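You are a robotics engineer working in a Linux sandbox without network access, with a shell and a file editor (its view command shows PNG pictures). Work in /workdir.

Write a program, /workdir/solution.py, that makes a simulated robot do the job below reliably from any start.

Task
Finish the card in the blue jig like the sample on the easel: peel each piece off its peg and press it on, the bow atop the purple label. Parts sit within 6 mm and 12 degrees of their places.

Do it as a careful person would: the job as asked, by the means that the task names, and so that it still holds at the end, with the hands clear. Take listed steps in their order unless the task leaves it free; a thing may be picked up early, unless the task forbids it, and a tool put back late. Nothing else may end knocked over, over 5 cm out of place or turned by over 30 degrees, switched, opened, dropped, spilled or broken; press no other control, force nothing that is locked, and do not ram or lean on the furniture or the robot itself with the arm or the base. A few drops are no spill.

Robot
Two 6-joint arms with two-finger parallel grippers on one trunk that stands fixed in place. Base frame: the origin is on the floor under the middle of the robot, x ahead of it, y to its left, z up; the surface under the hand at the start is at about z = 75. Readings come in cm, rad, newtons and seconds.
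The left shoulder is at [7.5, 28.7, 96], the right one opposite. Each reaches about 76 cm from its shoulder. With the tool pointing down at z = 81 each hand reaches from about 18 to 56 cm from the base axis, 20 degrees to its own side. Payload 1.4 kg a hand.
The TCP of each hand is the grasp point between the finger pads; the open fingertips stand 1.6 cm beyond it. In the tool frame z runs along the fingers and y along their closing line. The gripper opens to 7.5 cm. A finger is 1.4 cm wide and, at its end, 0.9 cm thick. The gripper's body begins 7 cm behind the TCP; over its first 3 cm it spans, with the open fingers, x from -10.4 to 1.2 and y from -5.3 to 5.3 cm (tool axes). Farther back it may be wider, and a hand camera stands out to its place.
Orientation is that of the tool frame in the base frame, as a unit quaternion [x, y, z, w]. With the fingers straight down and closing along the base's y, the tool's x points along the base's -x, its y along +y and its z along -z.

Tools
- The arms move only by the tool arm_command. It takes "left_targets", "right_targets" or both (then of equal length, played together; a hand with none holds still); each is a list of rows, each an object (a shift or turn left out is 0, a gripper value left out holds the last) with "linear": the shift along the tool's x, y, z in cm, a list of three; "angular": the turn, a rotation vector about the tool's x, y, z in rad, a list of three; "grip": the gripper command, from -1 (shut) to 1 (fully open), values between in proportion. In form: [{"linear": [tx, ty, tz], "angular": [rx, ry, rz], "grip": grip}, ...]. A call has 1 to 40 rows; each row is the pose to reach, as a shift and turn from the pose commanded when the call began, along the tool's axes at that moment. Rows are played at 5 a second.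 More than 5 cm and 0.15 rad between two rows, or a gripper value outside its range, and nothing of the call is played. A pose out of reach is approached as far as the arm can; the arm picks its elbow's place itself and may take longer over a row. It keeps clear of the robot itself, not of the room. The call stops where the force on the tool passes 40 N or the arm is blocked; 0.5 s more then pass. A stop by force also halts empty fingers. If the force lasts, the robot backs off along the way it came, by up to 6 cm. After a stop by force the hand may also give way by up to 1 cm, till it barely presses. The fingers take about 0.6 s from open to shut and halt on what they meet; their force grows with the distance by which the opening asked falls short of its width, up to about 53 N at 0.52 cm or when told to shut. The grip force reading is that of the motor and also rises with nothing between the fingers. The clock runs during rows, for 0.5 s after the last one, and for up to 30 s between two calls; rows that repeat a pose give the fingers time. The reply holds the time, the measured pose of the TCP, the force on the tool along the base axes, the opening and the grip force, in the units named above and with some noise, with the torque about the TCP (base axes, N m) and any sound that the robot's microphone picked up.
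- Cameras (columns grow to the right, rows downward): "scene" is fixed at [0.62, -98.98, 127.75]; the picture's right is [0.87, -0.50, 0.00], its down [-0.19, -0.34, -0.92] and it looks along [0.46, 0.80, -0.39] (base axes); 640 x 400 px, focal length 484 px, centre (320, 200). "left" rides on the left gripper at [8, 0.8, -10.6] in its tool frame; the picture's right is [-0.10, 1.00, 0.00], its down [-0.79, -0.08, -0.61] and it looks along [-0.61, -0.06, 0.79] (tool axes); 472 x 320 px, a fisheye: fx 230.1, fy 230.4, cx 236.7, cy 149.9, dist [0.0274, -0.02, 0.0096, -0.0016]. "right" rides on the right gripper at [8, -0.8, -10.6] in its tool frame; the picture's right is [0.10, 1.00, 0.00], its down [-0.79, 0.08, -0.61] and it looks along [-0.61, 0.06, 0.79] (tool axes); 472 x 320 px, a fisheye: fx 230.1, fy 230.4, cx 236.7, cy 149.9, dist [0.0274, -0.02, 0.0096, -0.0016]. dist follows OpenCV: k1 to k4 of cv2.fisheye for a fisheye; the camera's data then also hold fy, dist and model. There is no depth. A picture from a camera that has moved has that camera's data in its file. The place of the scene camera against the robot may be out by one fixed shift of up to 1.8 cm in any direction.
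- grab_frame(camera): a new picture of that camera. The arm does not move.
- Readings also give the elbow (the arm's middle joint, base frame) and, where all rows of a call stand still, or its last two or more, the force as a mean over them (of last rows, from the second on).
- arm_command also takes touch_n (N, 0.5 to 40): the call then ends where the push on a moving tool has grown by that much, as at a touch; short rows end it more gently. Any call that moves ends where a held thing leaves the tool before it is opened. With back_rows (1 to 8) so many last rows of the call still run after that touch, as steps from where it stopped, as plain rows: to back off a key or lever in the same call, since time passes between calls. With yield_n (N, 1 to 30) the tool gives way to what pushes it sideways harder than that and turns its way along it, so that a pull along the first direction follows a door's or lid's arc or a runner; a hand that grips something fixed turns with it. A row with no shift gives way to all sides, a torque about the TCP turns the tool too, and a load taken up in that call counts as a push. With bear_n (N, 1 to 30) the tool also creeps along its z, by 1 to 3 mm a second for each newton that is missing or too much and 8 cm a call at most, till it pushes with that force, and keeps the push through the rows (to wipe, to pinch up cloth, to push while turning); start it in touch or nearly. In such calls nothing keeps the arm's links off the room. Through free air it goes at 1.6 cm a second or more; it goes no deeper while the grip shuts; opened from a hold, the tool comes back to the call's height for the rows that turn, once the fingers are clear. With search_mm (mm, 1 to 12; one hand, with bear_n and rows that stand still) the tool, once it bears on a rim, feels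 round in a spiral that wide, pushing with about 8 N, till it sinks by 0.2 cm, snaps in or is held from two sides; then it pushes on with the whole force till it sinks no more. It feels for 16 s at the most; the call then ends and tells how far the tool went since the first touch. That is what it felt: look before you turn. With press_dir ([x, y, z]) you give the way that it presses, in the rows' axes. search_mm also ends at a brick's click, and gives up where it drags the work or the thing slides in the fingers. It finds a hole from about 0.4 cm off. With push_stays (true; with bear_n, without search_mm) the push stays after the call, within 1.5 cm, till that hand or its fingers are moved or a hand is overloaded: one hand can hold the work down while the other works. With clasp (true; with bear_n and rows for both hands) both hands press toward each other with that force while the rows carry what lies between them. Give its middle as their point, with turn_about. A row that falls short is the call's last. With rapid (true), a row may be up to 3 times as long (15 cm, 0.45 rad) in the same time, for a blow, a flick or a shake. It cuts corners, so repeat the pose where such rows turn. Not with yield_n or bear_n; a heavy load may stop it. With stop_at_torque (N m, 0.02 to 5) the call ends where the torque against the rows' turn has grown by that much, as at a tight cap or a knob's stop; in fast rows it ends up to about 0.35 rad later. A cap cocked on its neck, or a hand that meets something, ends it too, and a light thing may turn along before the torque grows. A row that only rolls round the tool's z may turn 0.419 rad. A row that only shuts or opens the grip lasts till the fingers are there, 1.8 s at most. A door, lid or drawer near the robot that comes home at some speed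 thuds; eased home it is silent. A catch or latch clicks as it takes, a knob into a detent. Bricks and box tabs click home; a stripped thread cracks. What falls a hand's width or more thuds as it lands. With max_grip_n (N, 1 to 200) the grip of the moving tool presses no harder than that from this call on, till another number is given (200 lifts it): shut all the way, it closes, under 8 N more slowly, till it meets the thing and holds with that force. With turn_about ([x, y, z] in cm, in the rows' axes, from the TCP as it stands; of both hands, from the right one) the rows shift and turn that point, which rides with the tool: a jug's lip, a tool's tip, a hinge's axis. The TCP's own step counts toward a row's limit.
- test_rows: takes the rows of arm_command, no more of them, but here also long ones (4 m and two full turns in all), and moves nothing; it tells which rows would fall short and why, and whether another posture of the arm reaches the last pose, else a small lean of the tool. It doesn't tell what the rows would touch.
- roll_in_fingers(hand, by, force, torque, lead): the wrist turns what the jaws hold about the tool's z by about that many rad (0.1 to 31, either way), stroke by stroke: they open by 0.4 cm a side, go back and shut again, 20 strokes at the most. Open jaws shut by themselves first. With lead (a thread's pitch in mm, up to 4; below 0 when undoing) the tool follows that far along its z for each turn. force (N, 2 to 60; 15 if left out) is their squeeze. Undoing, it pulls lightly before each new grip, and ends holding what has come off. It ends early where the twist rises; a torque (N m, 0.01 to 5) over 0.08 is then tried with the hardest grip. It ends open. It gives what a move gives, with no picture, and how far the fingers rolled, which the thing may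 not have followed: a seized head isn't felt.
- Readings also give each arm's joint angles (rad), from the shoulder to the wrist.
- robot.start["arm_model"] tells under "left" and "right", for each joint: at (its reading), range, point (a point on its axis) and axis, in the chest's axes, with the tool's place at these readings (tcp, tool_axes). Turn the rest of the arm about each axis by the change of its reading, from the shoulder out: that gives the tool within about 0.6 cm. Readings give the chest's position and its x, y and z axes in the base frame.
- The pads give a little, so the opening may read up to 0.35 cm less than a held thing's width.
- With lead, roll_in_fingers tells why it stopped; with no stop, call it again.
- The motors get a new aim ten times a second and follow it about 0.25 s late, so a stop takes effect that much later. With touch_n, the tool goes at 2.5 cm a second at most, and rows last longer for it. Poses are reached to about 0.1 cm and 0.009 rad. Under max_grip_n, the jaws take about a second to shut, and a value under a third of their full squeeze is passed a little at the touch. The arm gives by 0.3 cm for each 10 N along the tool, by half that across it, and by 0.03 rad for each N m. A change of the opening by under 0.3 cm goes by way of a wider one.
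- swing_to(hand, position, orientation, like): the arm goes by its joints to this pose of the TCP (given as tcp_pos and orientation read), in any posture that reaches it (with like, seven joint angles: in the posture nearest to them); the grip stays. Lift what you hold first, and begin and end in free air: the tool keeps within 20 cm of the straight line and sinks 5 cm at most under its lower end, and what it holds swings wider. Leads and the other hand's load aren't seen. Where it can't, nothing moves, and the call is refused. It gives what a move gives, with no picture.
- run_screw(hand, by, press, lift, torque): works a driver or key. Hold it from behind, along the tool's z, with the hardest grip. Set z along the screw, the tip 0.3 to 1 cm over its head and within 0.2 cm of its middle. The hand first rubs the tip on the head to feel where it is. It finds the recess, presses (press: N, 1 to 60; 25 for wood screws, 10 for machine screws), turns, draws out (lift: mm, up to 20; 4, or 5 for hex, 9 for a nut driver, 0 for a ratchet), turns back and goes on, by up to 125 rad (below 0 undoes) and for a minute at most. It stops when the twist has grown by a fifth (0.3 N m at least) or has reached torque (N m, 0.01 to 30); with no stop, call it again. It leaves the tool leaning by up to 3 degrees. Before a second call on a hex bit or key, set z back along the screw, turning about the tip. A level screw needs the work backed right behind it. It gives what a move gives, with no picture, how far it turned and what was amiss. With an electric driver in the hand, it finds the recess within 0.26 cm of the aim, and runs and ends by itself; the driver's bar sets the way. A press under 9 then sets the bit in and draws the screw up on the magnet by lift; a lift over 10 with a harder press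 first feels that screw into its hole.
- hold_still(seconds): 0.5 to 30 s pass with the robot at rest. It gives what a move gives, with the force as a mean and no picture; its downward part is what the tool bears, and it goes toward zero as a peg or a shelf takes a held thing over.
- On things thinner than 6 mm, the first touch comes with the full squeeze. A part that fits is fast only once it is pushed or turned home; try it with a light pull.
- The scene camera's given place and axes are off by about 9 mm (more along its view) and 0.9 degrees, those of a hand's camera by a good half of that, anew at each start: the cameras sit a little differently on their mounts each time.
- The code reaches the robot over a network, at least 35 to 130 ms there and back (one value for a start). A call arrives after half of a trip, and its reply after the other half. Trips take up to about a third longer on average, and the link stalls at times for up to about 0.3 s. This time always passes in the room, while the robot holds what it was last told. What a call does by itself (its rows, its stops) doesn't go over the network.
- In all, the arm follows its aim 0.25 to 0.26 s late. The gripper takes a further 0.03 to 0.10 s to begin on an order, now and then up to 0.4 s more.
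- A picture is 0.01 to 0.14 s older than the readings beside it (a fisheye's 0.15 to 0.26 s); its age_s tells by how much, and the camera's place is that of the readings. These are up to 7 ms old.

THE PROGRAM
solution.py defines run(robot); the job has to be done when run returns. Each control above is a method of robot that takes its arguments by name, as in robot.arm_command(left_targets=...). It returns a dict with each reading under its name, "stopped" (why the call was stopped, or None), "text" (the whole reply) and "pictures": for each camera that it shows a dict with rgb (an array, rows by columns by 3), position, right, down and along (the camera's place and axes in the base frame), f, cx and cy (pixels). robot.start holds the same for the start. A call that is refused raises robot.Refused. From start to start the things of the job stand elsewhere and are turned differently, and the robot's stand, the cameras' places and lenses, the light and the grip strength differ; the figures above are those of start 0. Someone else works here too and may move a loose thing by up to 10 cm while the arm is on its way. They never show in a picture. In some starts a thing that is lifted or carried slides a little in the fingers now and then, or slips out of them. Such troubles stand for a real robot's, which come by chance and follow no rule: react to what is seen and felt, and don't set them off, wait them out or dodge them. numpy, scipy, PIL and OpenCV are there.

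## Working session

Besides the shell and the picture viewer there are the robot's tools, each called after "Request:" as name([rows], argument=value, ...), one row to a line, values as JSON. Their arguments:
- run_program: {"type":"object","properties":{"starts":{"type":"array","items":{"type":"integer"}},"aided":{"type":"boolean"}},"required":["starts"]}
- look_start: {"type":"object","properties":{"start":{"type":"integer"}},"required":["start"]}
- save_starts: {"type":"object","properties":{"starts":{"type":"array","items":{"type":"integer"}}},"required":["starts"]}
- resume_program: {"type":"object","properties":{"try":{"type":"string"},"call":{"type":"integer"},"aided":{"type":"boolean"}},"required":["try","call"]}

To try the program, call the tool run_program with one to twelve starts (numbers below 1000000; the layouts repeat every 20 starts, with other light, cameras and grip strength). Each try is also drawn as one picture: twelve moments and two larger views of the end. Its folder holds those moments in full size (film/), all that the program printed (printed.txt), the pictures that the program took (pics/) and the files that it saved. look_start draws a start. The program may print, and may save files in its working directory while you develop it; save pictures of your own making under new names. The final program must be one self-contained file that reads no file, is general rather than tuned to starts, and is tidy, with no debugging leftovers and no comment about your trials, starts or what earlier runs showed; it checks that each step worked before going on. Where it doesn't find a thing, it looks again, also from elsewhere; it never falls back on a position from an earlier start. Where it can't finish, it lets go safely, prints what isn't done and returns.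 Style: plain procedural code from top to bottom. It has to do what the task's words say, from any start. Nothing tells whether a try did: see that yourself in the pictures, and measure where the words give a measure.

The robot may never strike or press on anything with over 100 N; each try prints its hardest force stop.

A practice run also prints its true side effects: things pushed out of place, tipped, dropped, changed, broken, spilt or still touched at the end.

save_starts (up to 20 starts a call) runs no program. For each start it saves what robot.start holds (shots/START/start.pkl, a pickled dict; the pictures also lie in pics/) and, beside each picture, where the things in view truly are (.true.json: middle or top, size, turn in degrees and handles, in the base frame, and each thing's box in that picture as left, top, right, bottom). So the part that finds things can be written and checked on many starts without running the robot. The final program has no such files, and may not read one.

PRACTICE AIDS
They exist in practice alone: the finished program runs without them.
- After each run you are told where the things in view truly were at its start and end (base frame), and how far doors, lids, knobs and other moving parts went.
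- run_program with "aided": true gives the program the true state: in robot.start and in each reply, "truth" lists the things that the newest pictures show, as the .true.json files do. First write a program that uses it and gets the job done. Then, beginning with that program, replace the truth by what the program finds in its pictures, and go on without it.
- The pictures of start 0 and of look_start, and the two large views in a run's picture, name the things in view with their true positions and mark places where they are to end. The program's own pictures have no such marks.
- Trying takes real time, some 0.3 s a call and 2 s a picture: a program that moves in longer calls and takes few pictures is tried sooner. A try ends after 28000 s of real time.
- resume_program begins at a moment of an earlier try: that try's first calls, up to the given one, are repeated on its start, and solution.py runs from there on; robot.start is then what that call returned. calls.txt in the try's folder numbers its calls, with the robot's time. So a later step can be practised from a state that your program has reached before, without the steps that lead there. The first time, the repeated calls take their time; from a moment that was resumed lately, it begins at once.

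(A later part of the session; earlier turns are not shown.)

```bash
cd /workdir; cat src/45_pieces.py src/50_survey.py src/60_find.py
```

```text
# ---------------------------------------------------------------- the pieces
# A piece's frame lies in the middle of its printed face, with x to its right and y to its top.

def mirrored(half):
    return np.array(half + [(-x, y) for x, y in half[::-1]], float)


BAT = mirrored([(0.15, 0.78), (0.42, 1.25), (0.45, 0.41), (0.76, 0.5), (1.28, 1.22), (1.93, 0.74), (2.21, -0.39),
                (1.79, -0.2), (1.42, -0.78), (1.01, -0.5), (0.64, -1.05), (0.41, -0.92), (0.2, -1.22)])
BOW = mirrored([(0.3, 0.58), (1.5, 0.95), (1.65, 0.95), (1.65, -0.07), (0.7, -0.05), (1.52, -0.52), (1.17, -0.6),
                (1.1, -0.96), (0.35, -0.1)])
BOW_LOOPS = np.c_[mirrored([(0.3, 0.58), (1.5, 0.95), (1.7, 0.95), (1.7, -0.1)]), np.zeros(8)]
BANNER = mirrored([(2.45, 0.79), (2.15, 0), (2.45, -0.79)])

# In the order of work: coloured parts, white border, thickness, height of the face, and place (x, y, on what).
PIECES = {
    "bat": ({"navy": BAT}, 0.17, 0.4, 0.4, (2.04, -1.89, [])),
    "banner": ({"orange": BANNER}, 0.03, 0.4, 0.4, (2.04, -4.84, [])),
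    "pumpkin": ({"orange": oval(0, -1.58, 1.72, 1.14), "lilac": oval(-0.09, 0.29, 1.27, 0.84),
                 "green": oval(0, 1.62, 0.87, 0.64)}, 0.18, 0.4, 0.4, (-2.66, -3.16, [])),
    "moon": ({"yellow": oval(0, 0, 2.93, 2.93)}, 0.02, 0.4, 0.4, (0.16, 3.19, [])),
    "label": ({"purple": oval(0, 0, 1.78, 1.78)}, 0.02, 0.4, 0.4, (0.56, 2.9, ["moon"])),
    "bow": ({"dark": BOW}, 0.05, 0.8, 0.28, (0.56, 3.83, ["moon", "label"]))}
ROUND = ("moon", "label")
# Only the bow, held across its knot or a loop, is narrower than this.
KNOT = 1.4

# Where the others can be gripped: the turn of the closing line from the piece's y (degrees), a point on it, and a cost.
GRIPS = {"pumpkin": [(90, 0, -1.4, 0.4), (0, 0.05, 1.4, 0.6)], "bat": [(90, 0, -0.1, 0), (0, 0, 0, 0)],
         "banner": [(0, 0, 0, 0), (0, -1.2, 0, 0.4), (0, 1.2, 0, 0.4), (90, 0, 0, 0)],
         "bow": [(90, 0, 0.3, 0), (0, 0, 0, 0.8)]}

# Lettering that tells which way up a piece lies: top left corner, cell size (below 0 for dark ink), and ink.
LETTERING = {
    "label": ((-1.0, 0.2), 0.08, [
        "                          ",
        "   ...            .+      ",
        "  .+++           .#+.     ",
        " .++++.          +#+      ",
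        " .+++..... .  ...##+.     ",
        " .+#++###+++++#+####++..  ",
        ".+..+##################+. ",
        ".#+.+##++######+##++###+. ",
        " ++.+#+......+.......##.  ",
        " ....++             .++   ",
        "     ..             ...   ",
        "                          ",
        "              ...         ",
        "              +#.         ",
        "         .   .##.         ",
        "        ...  +#+   .      ",
        "  .....++.++.###..++++.   ",
        " .++++#+#++#####++#####.  ",
        " .+##+++#+#############.  ",
        " .+++...++++++...++.+++   ",
        "                          "]),
    "banner": ((-1.8, 0.24), -0.06, [
        "                           ..             ...                ",
        " ... .... .++. .+.  ..   .++++......+....++##+.+++..++...+.  ",
        " .++.+++..+##+.+++ .++. .+#++#++++++##++++###++###+.+##++#+  ",
        " .#####+.+###+.+#+ .++...#+..+#+########++###++###..+#####+  ",
        " .######++####++#+ .++..+#+..+#++#######+++#+.+##+..+#####+  ",
        " .##++##+#####++#+..+#+.+#+++++.+#######+.+#++++#++.+#####+  ",
        " .++..+++#+++#++##+++#++.+##+++..+#+++#+..+#+..+#+..++.+##+  ",
        "  ... ..........++++.+.. ..++.   .......  .++.........  .+.  ",
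        "                 ..                                          "])}


def touched(rim, angle, offset):
    """Where the two fingers meet a rim, along a closing line."""
    local = rim @ spin(np.radians(angle))
    span = local[np.abs(local[:, 0] - offset) < 0.7, 1]
    return np.array([span.min(), span.max()]) if len(span) else np.full(2, np.nan)


def grips_of(name, outline, makeshift):
    """Frames with y along a closing line, and for each the piece's width there and a cost.

    With makeshift, any two nearly parallel sides will do."""
    rim, grips = along_rim(BOW_LOOPS if name == "bow" else outline, 0.05), []
    ways = [(angle, 0, 0) for angle in range(0, 180, 15)] if name in ROUND else \
        [(angle + skew, spin(np.radians(angle + skew))[:2, 0] @ (x, y), cost + (skew / 9) ** 2)
         for angle, x, y, cost in GRIPS[name] for skew in (0, -7, 7, -14, 14)]
    if makeshift:
        for angle, offset in product(range(0, 180, 5), np.arange(-1.2, 1.3, 0.4)):
            low, high = (touched(rim, angle, offset + 0.45) - touched(rim, angle, offset - 0.45)) / 0.9
            if abs(high - low) < 0.6 and abs(high + low) < 2.0:
                ways.append((angle, offset, 1 + 8 * abs(high - low) + 2 * abs(high + low) + 2 * abs(offset)))
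    for angle, offset, cost in ways:
        span = touched(rim, angle, offset)
        grips += [(flat(0, 0, 0, np.radians(angle)) @ flat(offset, span.mean(), 0, half), np.ptp(span), cost)
                  for half in (0, np.pi)]
    return [np.array(column) for column in zip(*grips)]


def new_piece(name):
    parts, border, thick, face, (x, y, base) = PIECES[name]
    grid = lattice(*2 * [np.linspace(-3.6, 3.6, 73)])
    depth = {colour: np.array([[cv2.pointPolygonTest(np.float32(outline), (p[0], p[1]), True) for p in row]
                               for row in grid], np.float32) for colour, outline in parts.items()}
    corners = np.concatenate([*parts.values(), [(0.1, 2.75), (1.6, -0.28)] if name == "pumpkin" else [(0, 0)]])
    hull = cv2.convexHull(np.float32(corners[:, None] + oval(0, 0, border, border)).reshape(-1, 2))
    hull = cv2.approxPolyDP(hull, 0.02, True)[:, 0]
    outline = np.c_[hull, np.zeros(len(hull))]
    goal = flat(x, y, PLATES[0][3] + sum(PIECES[below][2] for below in base) + face)
    return {"name": name, "grid": grid, "depth": depth, "outline": outline, "thick": thick, "face": face, "base": base,
            "goal": goal, "stroke": 0.0, "pose": None, "last": None, "pressed": False, "hemmed": False,
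            "tries": 0, "setbacks": 0, "failed": [], "waits": [], "refuted": []}


def colour_maps(w, view):
    """For each colour, how surely each pixel shows it; under "table", which pixels count."""
    if "maps" not in view:
        tints = tint(cv2.GaussianBlur(view["image"], (0, 0), 0.5))
        odds = np.array([np.exp(-((tints - tint(np.minimum(view["gain"] * rgb, 255))) ** 2).sum(-1) / 0.02)
                         for rgb in COLOURS.values()])
        maps = dict(zip(COLOURS, odds / (odds.sum(0) + 1e-3)))
        view["maps"] = dict(maps, dark=maps["black"] + maps["card"], navy=maps["navy"] + 0.7 * maps["black"],
                            table=np.float32(table_pixels(w, view)))
    return view["maps"]


def spot(w, view, piece, middle, reach, avoid):
    """The best match of a piece in the view, in a level area round a middle: score (up to 1) and pose."""
    maps = colour_maps(w, view)
    points = lattice(*(np.arange(m - r - 3.6, m + r + 3.7, 0.2) for m, r in zip(middle, reach)), middle[2])
    pixels = project(view, view["camera"], points)
    shown = sample(maps["table"], pixels)
    planes = {colour: sample(maps[colour], pixels) for colour in piece["depth"]}
    places = points[18:-18, 18:-18]
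    allowed = height_at(w["fixed"], places) == height_at(w["ground"], places)
    for point in avoid:
        allowed &= np.linalg.norm(places[..., :2] - point, axis=-1) > 1.8
    best = (-1.0, None)
    for yaw in [0] if piece["name"] in ROUND else np.arange(0, 360, 12):
        score, turning = 0, cv2.getRotationMatrix2D((36, 36), -yaw, 1)
        for colour, depth in piece["depth"].items():
            depth = cv2.warpAffine(depth, turning, (73, 73), borderValue=-1)[::2, ::2]
            inside, ring = np.float32(depth > 0), np.float32((depth < -0.1) & (depth > -0.7))
            score += cv2.matchTemplate(planes[colour] * (0.35 + 0.65 * shown), inside / inside.sum(), cv2.TM_CCORR)
            score -= cv2.matchTemplate(planes[colour] * (0.3 + 1.2 * shown), ring / ring.sum(), cv2.TM_CCORR)
        _, value, _, (column, row) = cv2.minMaxLoc(score * allowed / len(planes))
        if value > best[0]:
            best = (value, flat(*places[row, column], np.radians(yaw)))
    return best


def fit_piece(w, views, piece, prior, spread, blurs=(0.3, 0.12)):
    """The pose that lays a piece on its colours in all the views; spread is the prior's, in the piece's axes.

    Also gives, for each view, the share of the piece's rim that is in sight and how well that part matches."""
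    x, spread = np.zeros(7), np.array(spread) * [1, 1, 0.01 if piece["name"] in ROUND else 1, 1, 1, 1]
    for blur in blurs:
        terms, step = [], 1 + (blur > 0.2)
        for view in views:
            maps = colour_maps(w, view)
            sigma = 0.8 * blur * view["f"] / np.linalg.norm(view["camera"][:3, 3] - prior[:3, 3])
            table = cv2.GaussianBlur(maps["table"], (0, 0), sigma)
            for colour, depth in piece["depth"].items():
                rim = np.abs(depth[::step, ::step]) < 2 * blur + 0.1
                points = piece["grid"][::step, ::step][rim]
                seen = cv2.GaussianBlur(maps[colour] * maps["table"], (0, 0), sigma) / (table + 1e-3)
                pixels = project(view, view["camera"], carry(prior @ nudge(np.eye(4), x[:6]), points)[None])
                terms.append((view, seen, points, depth[::step, ::step][rim], sample(table, pixels)[0] > 0.7))

        def misses(x):
            T = prior @ nudge(np.eye(4), x[:6])
            return [shown * (map_coordinates(seen, project(view, view["camera"], carry(T, points)).T[::-1], order=1)
                             - ndtr((depth + x[6]) / blur)) for view, seen, points, depth, shown in terms]

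        x = least_squares(lambda x: np.r_[0.25 * soft(np.concatenate(misses(x)), 0.3), x / [*spread, 0.05]], x,
                          max_nfev=12).x
    sums = np.array([(len(term[4]), term[4].sum(), (miss ** 2).sum()) for term, miss in zip(terms, misses(x))])
    total, shown, wrong = sums.reshape(len(views), -1, 3).sum(1).T
    return prior @ nudge(np.eye(4), x[:6]), shown / total, 1 - (wrong + 1) / (0.4 * shown + 1)


def lettering_match(view, piece, poses):
    """How well the lettering matches the view (-1 to 1) at each of the poses, allowing for small shifts."""
    (left, top), cell, rows = LETTERING[piece["name"]]
    ink = np.float32([[np.sign(cell) * " .+#".index(c) for c in row] for row in rows])
    points = lattice(left + abs(cell) * np.arange(-2, ink.shape[1] + 2), top - abs(cell) * np.arange(-2, len(ink) + 2))
    green = np.ascontiguousarray(view["image"][..., 1])
    patches = [sample(green, project(view, view["camera"], points @ T[:3, :3].T + T[:3, 3])) for T in poses]
    return np.array([cv2.matchTemplate(patch, ink, cv2.TM_CCOEFF_NORMED).max() for patch in patches])

# ---------------------------------------------------------------- looking round

def park(w, hand):
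    travel(w, hand, inv(w["station"]) @ pose(pointing_down(0.0), [32, 38 * HANDS[hand], TABLE_Z + 22]))
    w["at_work"].discard(hand)


def take_turn(w, hand):
    """Clear the other hand away before this one works."""
    for other in w["at_work"] - {hand}:
        park(w, other)
    w["at_work"].add(hand)


def look_at(w, point, distance, earlier=(), way=-UP):
    """Look at a point from the best viewpoint of either hand, well aside from earlier views. Gives the view or None."""
    yaw, lean, ahead, aside = combinations(np.radians(np.arange(0, 360, 15)), LEANS, [0.26, 0.45], [-0.35, 0, 0.35])
    R = pointing_down(yaw, lean)
    sight = (R @ turn(np.c_[aside, -ahead, 0 * ahead]))[:, :, 2]
    eye, options = point - distance * sight, []
    lines = point - np.multiply.outer(np.arange(2, distance), sight)
    cost = 3 * (np.maximum(0, np.arccos(sight @ way) - 0.35) + ahead + np.abs(aside))
    cost += 4 * (lines[..., 2] < height_at(w["wide"], lines)).any(0)
    cost += sum(weight * ~in_sight(w, eye, point - [0, beyond, 0]) for beyond, weight in [(0, 20), (0.8, 4), (1.6, 2)])
    for view in earlier:
        line = point - view["camera"][:3, 3]
        cost += 10 * np.maximum(0, 0.6 - np.arccos(np.clip(sight @ line / np.linalg.norm(line), -1, 1)))
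    for hand in HANDS:
        poses = pose(R, eye - R @ w["mount"][hand][:3, 3])
        turning = np.arccos(np.clip(R[:, :, 1] @ tips(w, hand)[:3, 1], -1, 1))
        total = cost + effort(w, hand, poses) + blindness(w, hand, poses) + 0.25 * turning + 1.5 * (hand not in w["at_work"])
        total[headroom(w, poses, hand) < 1.2] = np.inf
        options.append((total.min(), hand, poses[total.argmin()]))
    total, hand, goal = min(options, key=lambda option: option[0])
    if total == np.inf:
        return None
    take_turn(w, hand)
    travel(w, hand, goal)
    return look(w, hand)


def fitted_station(w, views):
    """The card's frame in the base frame, such that the fingertips were where the motors read them."""
    read = np.array([read_tips(w, v["hand"], v["q"])[0][:3, 3] for v in views])
    seen = np.array([v["tips"][:3, 3] for v in views])
    a, b = ((p - p.mean(0)) @ [1, 1j, 0] for p in (read, seen))
    yaw = np.angle((a * b.conj()).sum() + np.exp(1j * heading(w["station"])))
    return flat(*(read.mean(0) - spin(yaw) @ seen.mean(0) - SAG * UP), yaw)


def find_station(w):
    """Calibrate both cameras and find the card's frame. Gives the pictures taken, or None."""
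    views = [as_view(w, hand, w["start"]) for hand in HANDS]
    for stops in FIRST_LOOKS:
        for hand, side in HANDS.items():
            for x, y, yaw in stops:
                glide(w, hand, pose(pointing_down(side * yaw), [x, side * y, TABLE_Z + 21]), 4.0)
                rest(w, hand)
                views.append(snap(w, hand))
        if not all([calibrate_mount(w, hand, [v for v in views if v["hand"] == hand]) for hand in HANDS]):
            continue
        guesses = [guess_station(w, view) for view in views]
        order = np.argsort([-guess[0] for guess in guesses])
        w["station"], first = guesses[order[0]][1], views[order[0]]
        if place_view(w, first)["agree"] >= 200:
            for _ in range(2):
                w["station"] = fitted_station(w, [v for v in views if v.get("agree", 0) >= 100])
                w["fit"] = {hand: blank_fit() for hand in HANDS}
                for index in order:
                    place_view(w, views[index])
            if all(w["fit"][hand]["views"] for hand in HANDS):
                return views
        w["station"], w["fit"] = np.eye(4), {hand: blank_fit() for hand in HANDS}
    return None


def easel_match(w, views, easels):
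    """For each pose of the easel, how well the views show the sample on it (up to 1)."""
    rim = along_rim(box(*PLATES[0][2]), 1.0)
    marks = [("yellow", 0.4, oval(*PIECES["moon"][4][:2], 2.6, 2.6)[::4], 0.4),
             ("orange", 0.4, oval(*PIECES["banner"][4][:2], 1.8, 0.5)[::4], 0.2),
             ("dark", 0.0, 0.88 * rim, 0.4), ("dark", 0.0, 1.08 * rim, -0.4)]
    face, score = easels @ pose(turn([SAMPLE_SLOPE, 0, 0]), SAMPLE_MIDDLE), 0
    for colour, height, points, weight in marks:
        points, seen, shown = carry(face, np.c_[points, np.full(len(points), height)]), 0, 2
        for view in views:
            pixels = project(view, view["camera"], points)
            seen += sample(cv2.GaussianBlur(colour_maps(w, view)[colour], (0, 0), 2) * view["free"], pixels).sum(1)
            shown += sample(view["free"], pixels).sum(1)
        score += weight * seen / shown
    return score


def find_easel(w):
    """Find where the easel stands, so that the hands can work beside it."""
    views, best = [], np.array([-17.0, 3.0, -0.1])
    for way in [(0, 0.45, -0.89), (0.2, 0.3, -0.93), (-0.3, 0.5, -0.81), (0, 0.1, -0.99)]:
        views += filter(None, [look_at(w, np.array([*best[:2], 7.0]), 24, way=np.array(way))])
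        found = np.array([-18.0, 5.0, -0.1])
        for step, counts in [(1.0, (8, 14, 10)), (0.25, (4, 4, 4))]:
            offsets = np.stack(np.meshgrid(*(np.arange(-n, n + 1) for n in counts)), -1).reshape(-1, 3)
            x, y, yaw = (found + step * offsets * [1, 1, 0.08]).T
            match = easel_match(w, views, flat(x, y, 0, yaw))
            found = np.c_[x, y, yaw][np.argmax(match)]
        if np.max(match) > 0.2 and np.linalg.norm(found - best) < 1.0:
            w["easel"] = flat(found[0], found[1], 0, found[2])
            break
        best = found
    draw_maps(w)


def new_world(robot):
    return {"robot": robot, "start": robot.start, "reading": robot.start, "station": np.eye(4), "mount": {},
            "edges": station_edges(), "fit": {hand: blank_fit() for hand in HANDS}, "easel": None, "load": {},
            "at_work": set(HANDS), "searched": {}, "pieces": {name: new_piece(name) for name in PIECES}}



# ---------------------------------------------------------------- finding the pieces

LOOSE, LEVEL = (0.3, 0.3, 0.3, 1.0, 1.0, 1.0), (1e-4, 1e-4, 0.3, 0.6, 0.6, 1e-3)


def upright(views, piece, T):
    """The pose turned so that the piece's lettering reads right."""
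    if piece["name"] not in LETTERING:
        return T
    poses = T @ flat(0, 0, 0, np.radians(np.arange(0, 360, 2 if piece["name"] in ROUND else 180)))
    return poses[sum(lettering_match(view, piece, poses) for view in views).argmax()]


def bedded(w, views, piece, T):
    """The pose, raised out of what is under the piece, and laid flat if the piece lies on level ground."""
    rings = along_rim(piece["outline"], 0.3) * np.linspace(0, 1.15, 9)[:, None, None]
    firm = obstacles(w, piece, loose=False)
    for _ in range(2):
        underside = carry(T, rings[:7] - piece["face"] * UP)
        sunk = np.percentile(height_at(firm, underside) - underside[..., 2], 93)
        if 0.05 < sunk < 1.5:
            T = fit_piece(w, views, piece, raised(T, sunk + 0.05), (0.05, 0.05, 0.3, 0.6, 0.6, 0.01))[0]
    around = height_at(obstacles(w, piece), carry(T, rings))
    under = around[:7]
    level, borne = under.max() + piece["face"], np.mean(under > under.max() - 0.05)
    height, tilt = T[2, 3] - level, np.arccos(min(T[2, 2], 1))
    alone = np.ptp(around) < 0.05 and abs(height) < 0.8
    doubt, most = (0.45, 0.4) if piece["name"] == "bow" else (0.35 if borne > 0.9 else 0.12, 0.16)
    if alone or height > 1.0 or (borne > 0.5 and -0.3 < height < most and tilt < doubt):
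        return fit_piece(w, views, piece, flat(T[0, 3], T[1, 3], level, heading(T)), LEVEL)[0]
    return T


def recognise(w, views, piece, areas, avoid=()):
    """The pose of a piece from all the views that show it within the areas (middle, reach), and those views."""
    pumpkin = w["pieces"]["pumpkin"]["pose"]
    if piece["name"] == "banner" and pumpkin is not None:
        avoid = [*avoid, carry(pumpkin, np.array([[0, -1.5, 0]]))[0, :2]]
    spots = [(*spot(w, view, piece, *area, avoid), view) for view in views for area in areas]
    fits = [fit_piece(w, [view], piece, T, LOOSE[:5] + (0.3,))
            for score, T, view in sorted(spots, key=lambda found: -found[0])[:3] if score > 0.3]
    for T, shown, match in sorted(fits, key=lambda fit: -fit[2][0]):
        if shown[0] > 0.5 and match[0] > 0.8 and all(np.linalg.norm(T[:2, 3] - point) > 1.3 for point in avoid):
            T, shown, match = fit_piece(w, views, piece, T, LOOSE)
            good = [v for v, s, m in zip(views, shown, match) if s > 0.5 and m > 0.8]
            if good and len(good) < len(views):
                T = fit_piece(w, good, piece, T, LOOSE)[0]
            if good:
                return upright(good, piece, bedded(w, good, piece, T)), good
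    return None, []


def find_missing(w, views):
    """Look through the views for the pieces whose places are not known. The bare, dark card could pass for the bow."""
    areas = [((20, 6, 0.7), (32, 19)), ((22, 0, PEG_TOP + 0.4), (9, 6))]
    card = lattice(np.linspace(-4.5, 4.5, 7), np.linspace(-6, 6, 9))[..., :2].reshape(-1, 2)
    bare = card[np.linalg.norm(card - PIECES["moon"][4][:2], axis=1) > 4]
    for piece in reversed(w["pieces"].values()):
        if piece["pose"] is None:
            avoid = piece["refuted"] + list(bare) * (piece["name"] == "bow")
            piece["pose"] = recognise(w, views, piece, areas, avoid)[0]
    redraw(w)
    return all(piece["pose"] is not None for piece in w["pieces"].values())


def search(w):
    """Look where the missing pieces were last seen, and then all over, until every piece is found."""
    views = []
    for x, y in [p["last"] for p in w["pieces"].values() if p["pose"] is None and p["last"]] + SURVEY:
        view = look_at(w, np.array([x, y, 0.0]), 24, w["searched"].setdefault((x, y), []))
        if view:
            w["searched"][x, y].append({"camera": view["camera"]})
            views.append(view)
            if find_missing(w, views[-2:]):
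                return True
    for piece in w["pieces"].values():
        piece["refuted"].clear()
    return False


def lose(piece):
    piece.update(last=tuple(piece["pose"][:2, 3].round()), pose=None, pressed=False)


def keep_track(w, views, but):
    """Forget the places of pieces that the views show to be gone, and look for them in the same views."""
    for piece in w["pieces"].values():
        if piece is not but and piece["pose"] is not None and not piece["pressed"]:
            T, shown, match = fit_piece(w, views, piece, piece["pose"], LOOSE)
            if (match[shown > 0.5] > 0.8).sum() > 1:
                piece["pose"] = bedded(w, views, piece, T)
            elif (shown > 0.8).any() and not (match > 0.7).any():
                lose(piece)
    find_missing(w, views)


def measure(w, piece):
    """Measure a piece from two sides. False if it is not where it was thought to be."""
    point, views, found = piece["pose"][:3, 3], [], None
    for _ in range(4):
        view = look_at(w, point, 17.5, views)
        if view is None:
            break
        views.append(view)
        found, good = recognise(w, views, piece, [(point, (3, 3))])
        if len(good) > 1 or (not good and len(views) > 1):
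            break
        point = point if found is None else found[:3, 3]
    if views:
        lose(piece)
        piece["pose"] = found
        piece["refuted"] = [] if found is not None else [*piece["refuted"], point[:2]]
        keep_track(w, views[-2:], piece)
    return found is not None
```

```bash
cd /workdir; cat src/70_plan.py
```

```text
# ---------------------------------------------------------------- planning a grasp

def rise(heights, poses, gaps):
    """How far the poses must rise for the fingers to be free at all these gaps."""
    return np.max([-clearance(heights, poses, finger_points(g)).min(-1) for g in gaps], 0).clip(0)


def grasps(piece, at, heights, makeshift=False):
    """The ways to grip a piece at a pose; with makeshift, also the poorer ones that a tight spot may call for."""
    frames, widths, costs = grips_of(piece["name"], piece["outline"], makeshift)
    leans = np.radians(np.arange(-24, 37, 4)) if makeshift else LEANS
    index, lean, along, spare = combinations(np.arange(len(frames)), leans, [1, 0] if at[2, 2] < 0.995 else [1], [1.3, 0.7])
    frames, width = at @ frames[index], widths[index]
    slope = np.arcsin(frames[:, 2, 1])
    R = spin(np.arctan2(-frames[:, 0, 1], frames[:, 1, 1])) @ turn(np.outer(slope * along, [1, 0, 0])) @ pointing_down(0, lean)
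    corner = 0.45 * np.clip(lean / 0.35, -1, 1)
    underside = frames[:, :3, 3] - piece["face"] * at[:3, 2]
    sink = np.where(width < KNOT, -0.22, -0.13) if piece["name"] == "bow" else np.full(len(width), 0.2)
    poses = pose(R, underside - corner[:, None] * R[:, :, 0] - sink[:, None] * UP)
    skewed = width / 2 * np.abs(np.sin(slope)) * (1 - along)
    poses[:, 2, 3] -= skewed
    opening = np.minimum(width + spare, FULL_GAP)
    lift = rise(heights, poses, [opening, width])
    poses[:, 2, 3] += lift
    bite = min(piece["thick"], 0.62) + sink - np.maximum(0, lift - 0.2 * np.abs(np.sin(lean)))
    cost = costs[index] + 3 * np.abs(lean) + 14 * lean ** 2 + 1.0 * (spare < 1) + 12 * np.maximum(0, 0.4 - bite)
    ledge = rise(heights, raised(poses, -0.25), [width]) - rise(heights, raised(poses, -0.25), [opening + 1])
    near = rise(widened(heights, 0.2), poses, [opening, width]).clip(0, 0.5)
    cost += 3 * skewed + 2 * np.abs(slope) + 12 * ledge.clip(0) + 4 * near
    ways = {"pose": poses, "width": width, "opening": opening, "grounded": lift > 0.15, "cost": cost}
    return {key: values[bite > 0.24] for key, values in ways.items()}


def releases(w, hand, held, width, places, heights):
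    """For each hold (the piece in the tool's axes) and each place: the tool's pose, the fall left, and the cost."""
    poses = places @ inv(held)[:, None]
    width = np.broadcast_to(width[:, None], poses.shape[:2])
    fall = rise(heights, poses, [width, width + 0.7])
    poses[..., 2, 3] += fall
    return poses, fall, effort(w, hand, poses) + 4 * fall + 20 * np.maximum(0, fall - 0.6)


def wobble(width):
    """A cost for bringing the bow to its goal by the knot, where it can turn between the pads."""
    return 6.0 * (width < KNOT)


def goals(piece):
    """The poses that will do for a piece: the moon may lie any way round, and a rake end for end or farther in."""
    if piece["stroke"]:
        shift, yaw = combinations([0.0, 0.2, 0.4, 0.6], [0.0, np.pi])
        return piece["goal"] @ flat(shift, 0, 0, yaw)
    return piece["goal"] @ flat(0, 0, 0, np.radians(np.arange(0, 360, 20 if piece["name"] == "moon" else 360)))


def waiting_places(w, piece, heights):
    """Free, level places beside the card where a piece can be gripped anew, and the cost of going on from each."""
    points = lattice(np.arange(9, 42.0), np.arange(-9, 19.0)).reshape(-1, 3)
    points = points[np.argsort(np.linalg.norm(carry(w["station"], points)[:, :2] - [36, 0], axis=1))]
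    places = flat(points[:, :1], points[:, 1:2], 0, np.radians(np.arange(0, 360, 30)))
    rim = along_rim(piece["outline"], 0.6)
    rim *= 1 + 0.7 / np.linalg.norm(rim, axis=1)[:, None]
    around = height_at(heights, carry(places, np.concatenate([0.3 * rim, 0.7 * rim, rim])))
    places[..., 2, 3] = around.max(-1) + piece["face"]
    free, chosen = (np.ptp(around, axis=-1) < 0.05) & (around.max(-1) < 0.7), []
    for i in np.flatnonzero(free.sum(1) > 3):
        if len(chosen) < 14 and all(np.linalg.norm(points[i] - points[j]) > 3.5 for j in chosen):
            chosen.append(i)
    places = places[chosen][free[chosen]]
    level = flat(0, 0, piece["face"])
    ways = grasps(piece, level, np.zeros(MAP_SHAPE))
    held, onward = inv(ways["pose"]) @ level, 14 + 0.1 * places[:, 0, 3]
    for hand in HANDS:
        cost = ways["cost"] + wobble(ways["width"]) + releases(w, hand, held, ways["width"], goals(piece), heights)[2].min(1)
        order = [i for i in np.argsort(cost) if cost[i] < 12 and ways["opening"][i] > ways["width"][i] + 1][:30]
        if order and len(places):
            poses = places @ inv(held[order])[:, None]
            cramped = rise(heights, poses, [ways[key][order, None] + np.zeros(len(places)) for key in ("opening", "width")])
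            onward = np.minimum(onward, (cost[order, None] + effort(w, hand, poses) + 20 * cramped).min(0))
    for earlier in piece["waits"]:
        miss = difference(places, earlier)
        onward += 3 + 10 * ((np.linalg.norm(miss[:, 3:], axis=1) < 3) & (np.abs(miss[:, 2]) < 0.4))
    return places, onward


def best_delivery(w, piece, options, heights, ready):
    """Among options (hand, holds, widths, costs), the cheapest way to the goal or else to a waiting place."""
    best = {"cost": np.inf}
    for final in (True, False) if ready else (False,):
        if best["cost"] < 7:
            break
        places, onward = (goals(piece), 0) if final else waiting_places(w, piece, heights)
        for hand, held, width, cost in options:
            order = np.argsort(cost)[:5000 // max(1, len(places))]
            order = order[cost[order] < np.inf]
            if len(order) and len(places):
                poses, fall, total = releases(w, hand, held[order], width[order], places, heights)
                total += cost[order, None] + onward + (wobble(width[order, None]) if final else 4)
                total[fall > (0.75 if final else 1.5)] = np.inf
                i, j = np.unravel_index(total.argmin(), total.shape)
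                if total[i, j] < best["cost"]:
                    best = {"cost": total[i, j], "hand": hand, "index": order[i], "place": places[j], "final": final,
                            "fall": fall[i, j]}
    return best if best["cost"] < np.inf else None


def retrial(piece, hand, poses):
    """A cost for poses like those from which this hand has failed at the piece."""
    cost = np.zeros(len(poses))
    for failed_hand, failed in piece["failed"]:
        angle, distance = np.linalg.norm(difference(poses, failed).reshape(-1, 2, 3), axis=2).T
        cost += (hand == failed_hand) * (2 * ((angle < 0.4) & (distance < 1.5)) + 2 * ((angle < 0.06) & (distance < 0.3)))
    return cost


def choose_grasp(w, piece, ready):
    """The hand and the grasp that bring a piece nearest to its goal, or None."""
    heights, found = widened(obstacles(w, piece), 0.15), []
    for makeshift in (False, True):
        ways, options = grasps(piece, piece["pose"], heights, makeshift), []
        for hand in HANDS if len(ways["cost"]) else []:
            cost = ways["cost"] + effort(w, hand, ways["pose"]) + 0.5 * blindness(w, hand, ways["pose"])
            cost += retrial(piece, hand, ways["pose"])
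            options.append((hand, inv(ways["pose"]) @ piece["pose"], ways["width"], cost))
        best = best_delivery(w, piece, options, heights, ready)
        if best:
            found.append({key: values[best["index"]] for key, values in ways.items()} | best)
            if best["cost"] < 11:
                break
    return min(found, key=lambda grasp: grasp["cost"], default=None)


def peg_strokes(heights):
    """The strokes over a peg that have room before it and a level place beyond, and the hand's lean in each."""
    peg, yaw, lean = combinations(np.arange(len(PEGS)), np.radians(np.arange(0, 360, 15)), PEG_LEANS)
    way, height, share = PEG_STROKE.T
    frames = flat(*np.array(PEGS)[peg].T, 0, yaw)[:, None] @ flat(-np.outer(np.sign(lean), way), 0, height)
    strokes = frames @ pose(pointing_down(0, np.outer(lean, share)), np.zeros(3))
    area = lattice(*2 * [np.linspace(-2.2, 2.2, 9)]).reshape(-1, 3)
    before, beyond = (height_at(heights, carry(frames[:, end], area)) for end in (0, -1))
    free = (before.max(1) < 1.1) & (np.ptp(beyond, axis=1) < 0.05) & (rise(heights, strokes, [3.0]).max(1) < 0.1)
    return strokes[free], lean[free]


def choose_turning(w, piece):
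    """The hand, the grasp and the stroke that turn a piece over best, or None.

    The piece is to hang steeply and far enough to meet the peg; fingers that cannot straddle the peg pass over it."""
    heights, found = widened(obstacles(w, piece), 0.15), []
    ways, (strokes, lean) = grasps(piece, piece["pose"], heights, MAKESHIFT), peg_strokes(heights)
    held = inv(ways["pose"]) @ piece["pose"]
    rim, slant = carry(held, piece["outline"]), np.arcsin(held[:, 0, 2])
    ends = np.sign(lean)[:, None, None] * (rim[..., 0] + 0.45 * np.clip(slant / 0.35, -1, 1)[:, None]) / np.cos(slant)[:, None]
    reach = ends.max(-1)
    aside = np.average(rim[..., 1] + 0 * ends, -1, ends > reach[..., None] - 0.3)
    straddle = ways["width"] / 2 - np.abs(aside) > 1.1
    awkward = 25 * (1.3 - np.abs(lean[:, None] + slant)).clip(0) + 10 * (2.4 - 0.9 * straddle - reach).clip(0)
    for hand in HANDS if awkward.size else []:
        cost = ways["cost"] + effort(w, hand, ways["pose"]) + retrial(piece, hand, ways["pose"])
        cost = np.where(reach < 3.3, cost + effort(w, hand, strokes).max(1)[:, None] + awkward, np.inf)
        j, i = np.unravel_index(cost.argmin(), cost.shape)
        stroke = strokes[j] @ flat(0, -aside[j, i], 0)
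        stroke[:-1, 2, 3] -= 0.5 * straddle[j, i]
        stroke[:2, 2, 3] = np.maximum(stroke[:2, 2, 3], reach[j, i] + 0.6)
        found.append({key: values[i] for key, values in ways.items()} | {"hand": hand, "cost": cost[j, i], "stroke": stroke})
    return min((grasp for grasp in found if grasp["cost"] < np.inf), key=lambda grasp: grasp["cost"], default=None)
```

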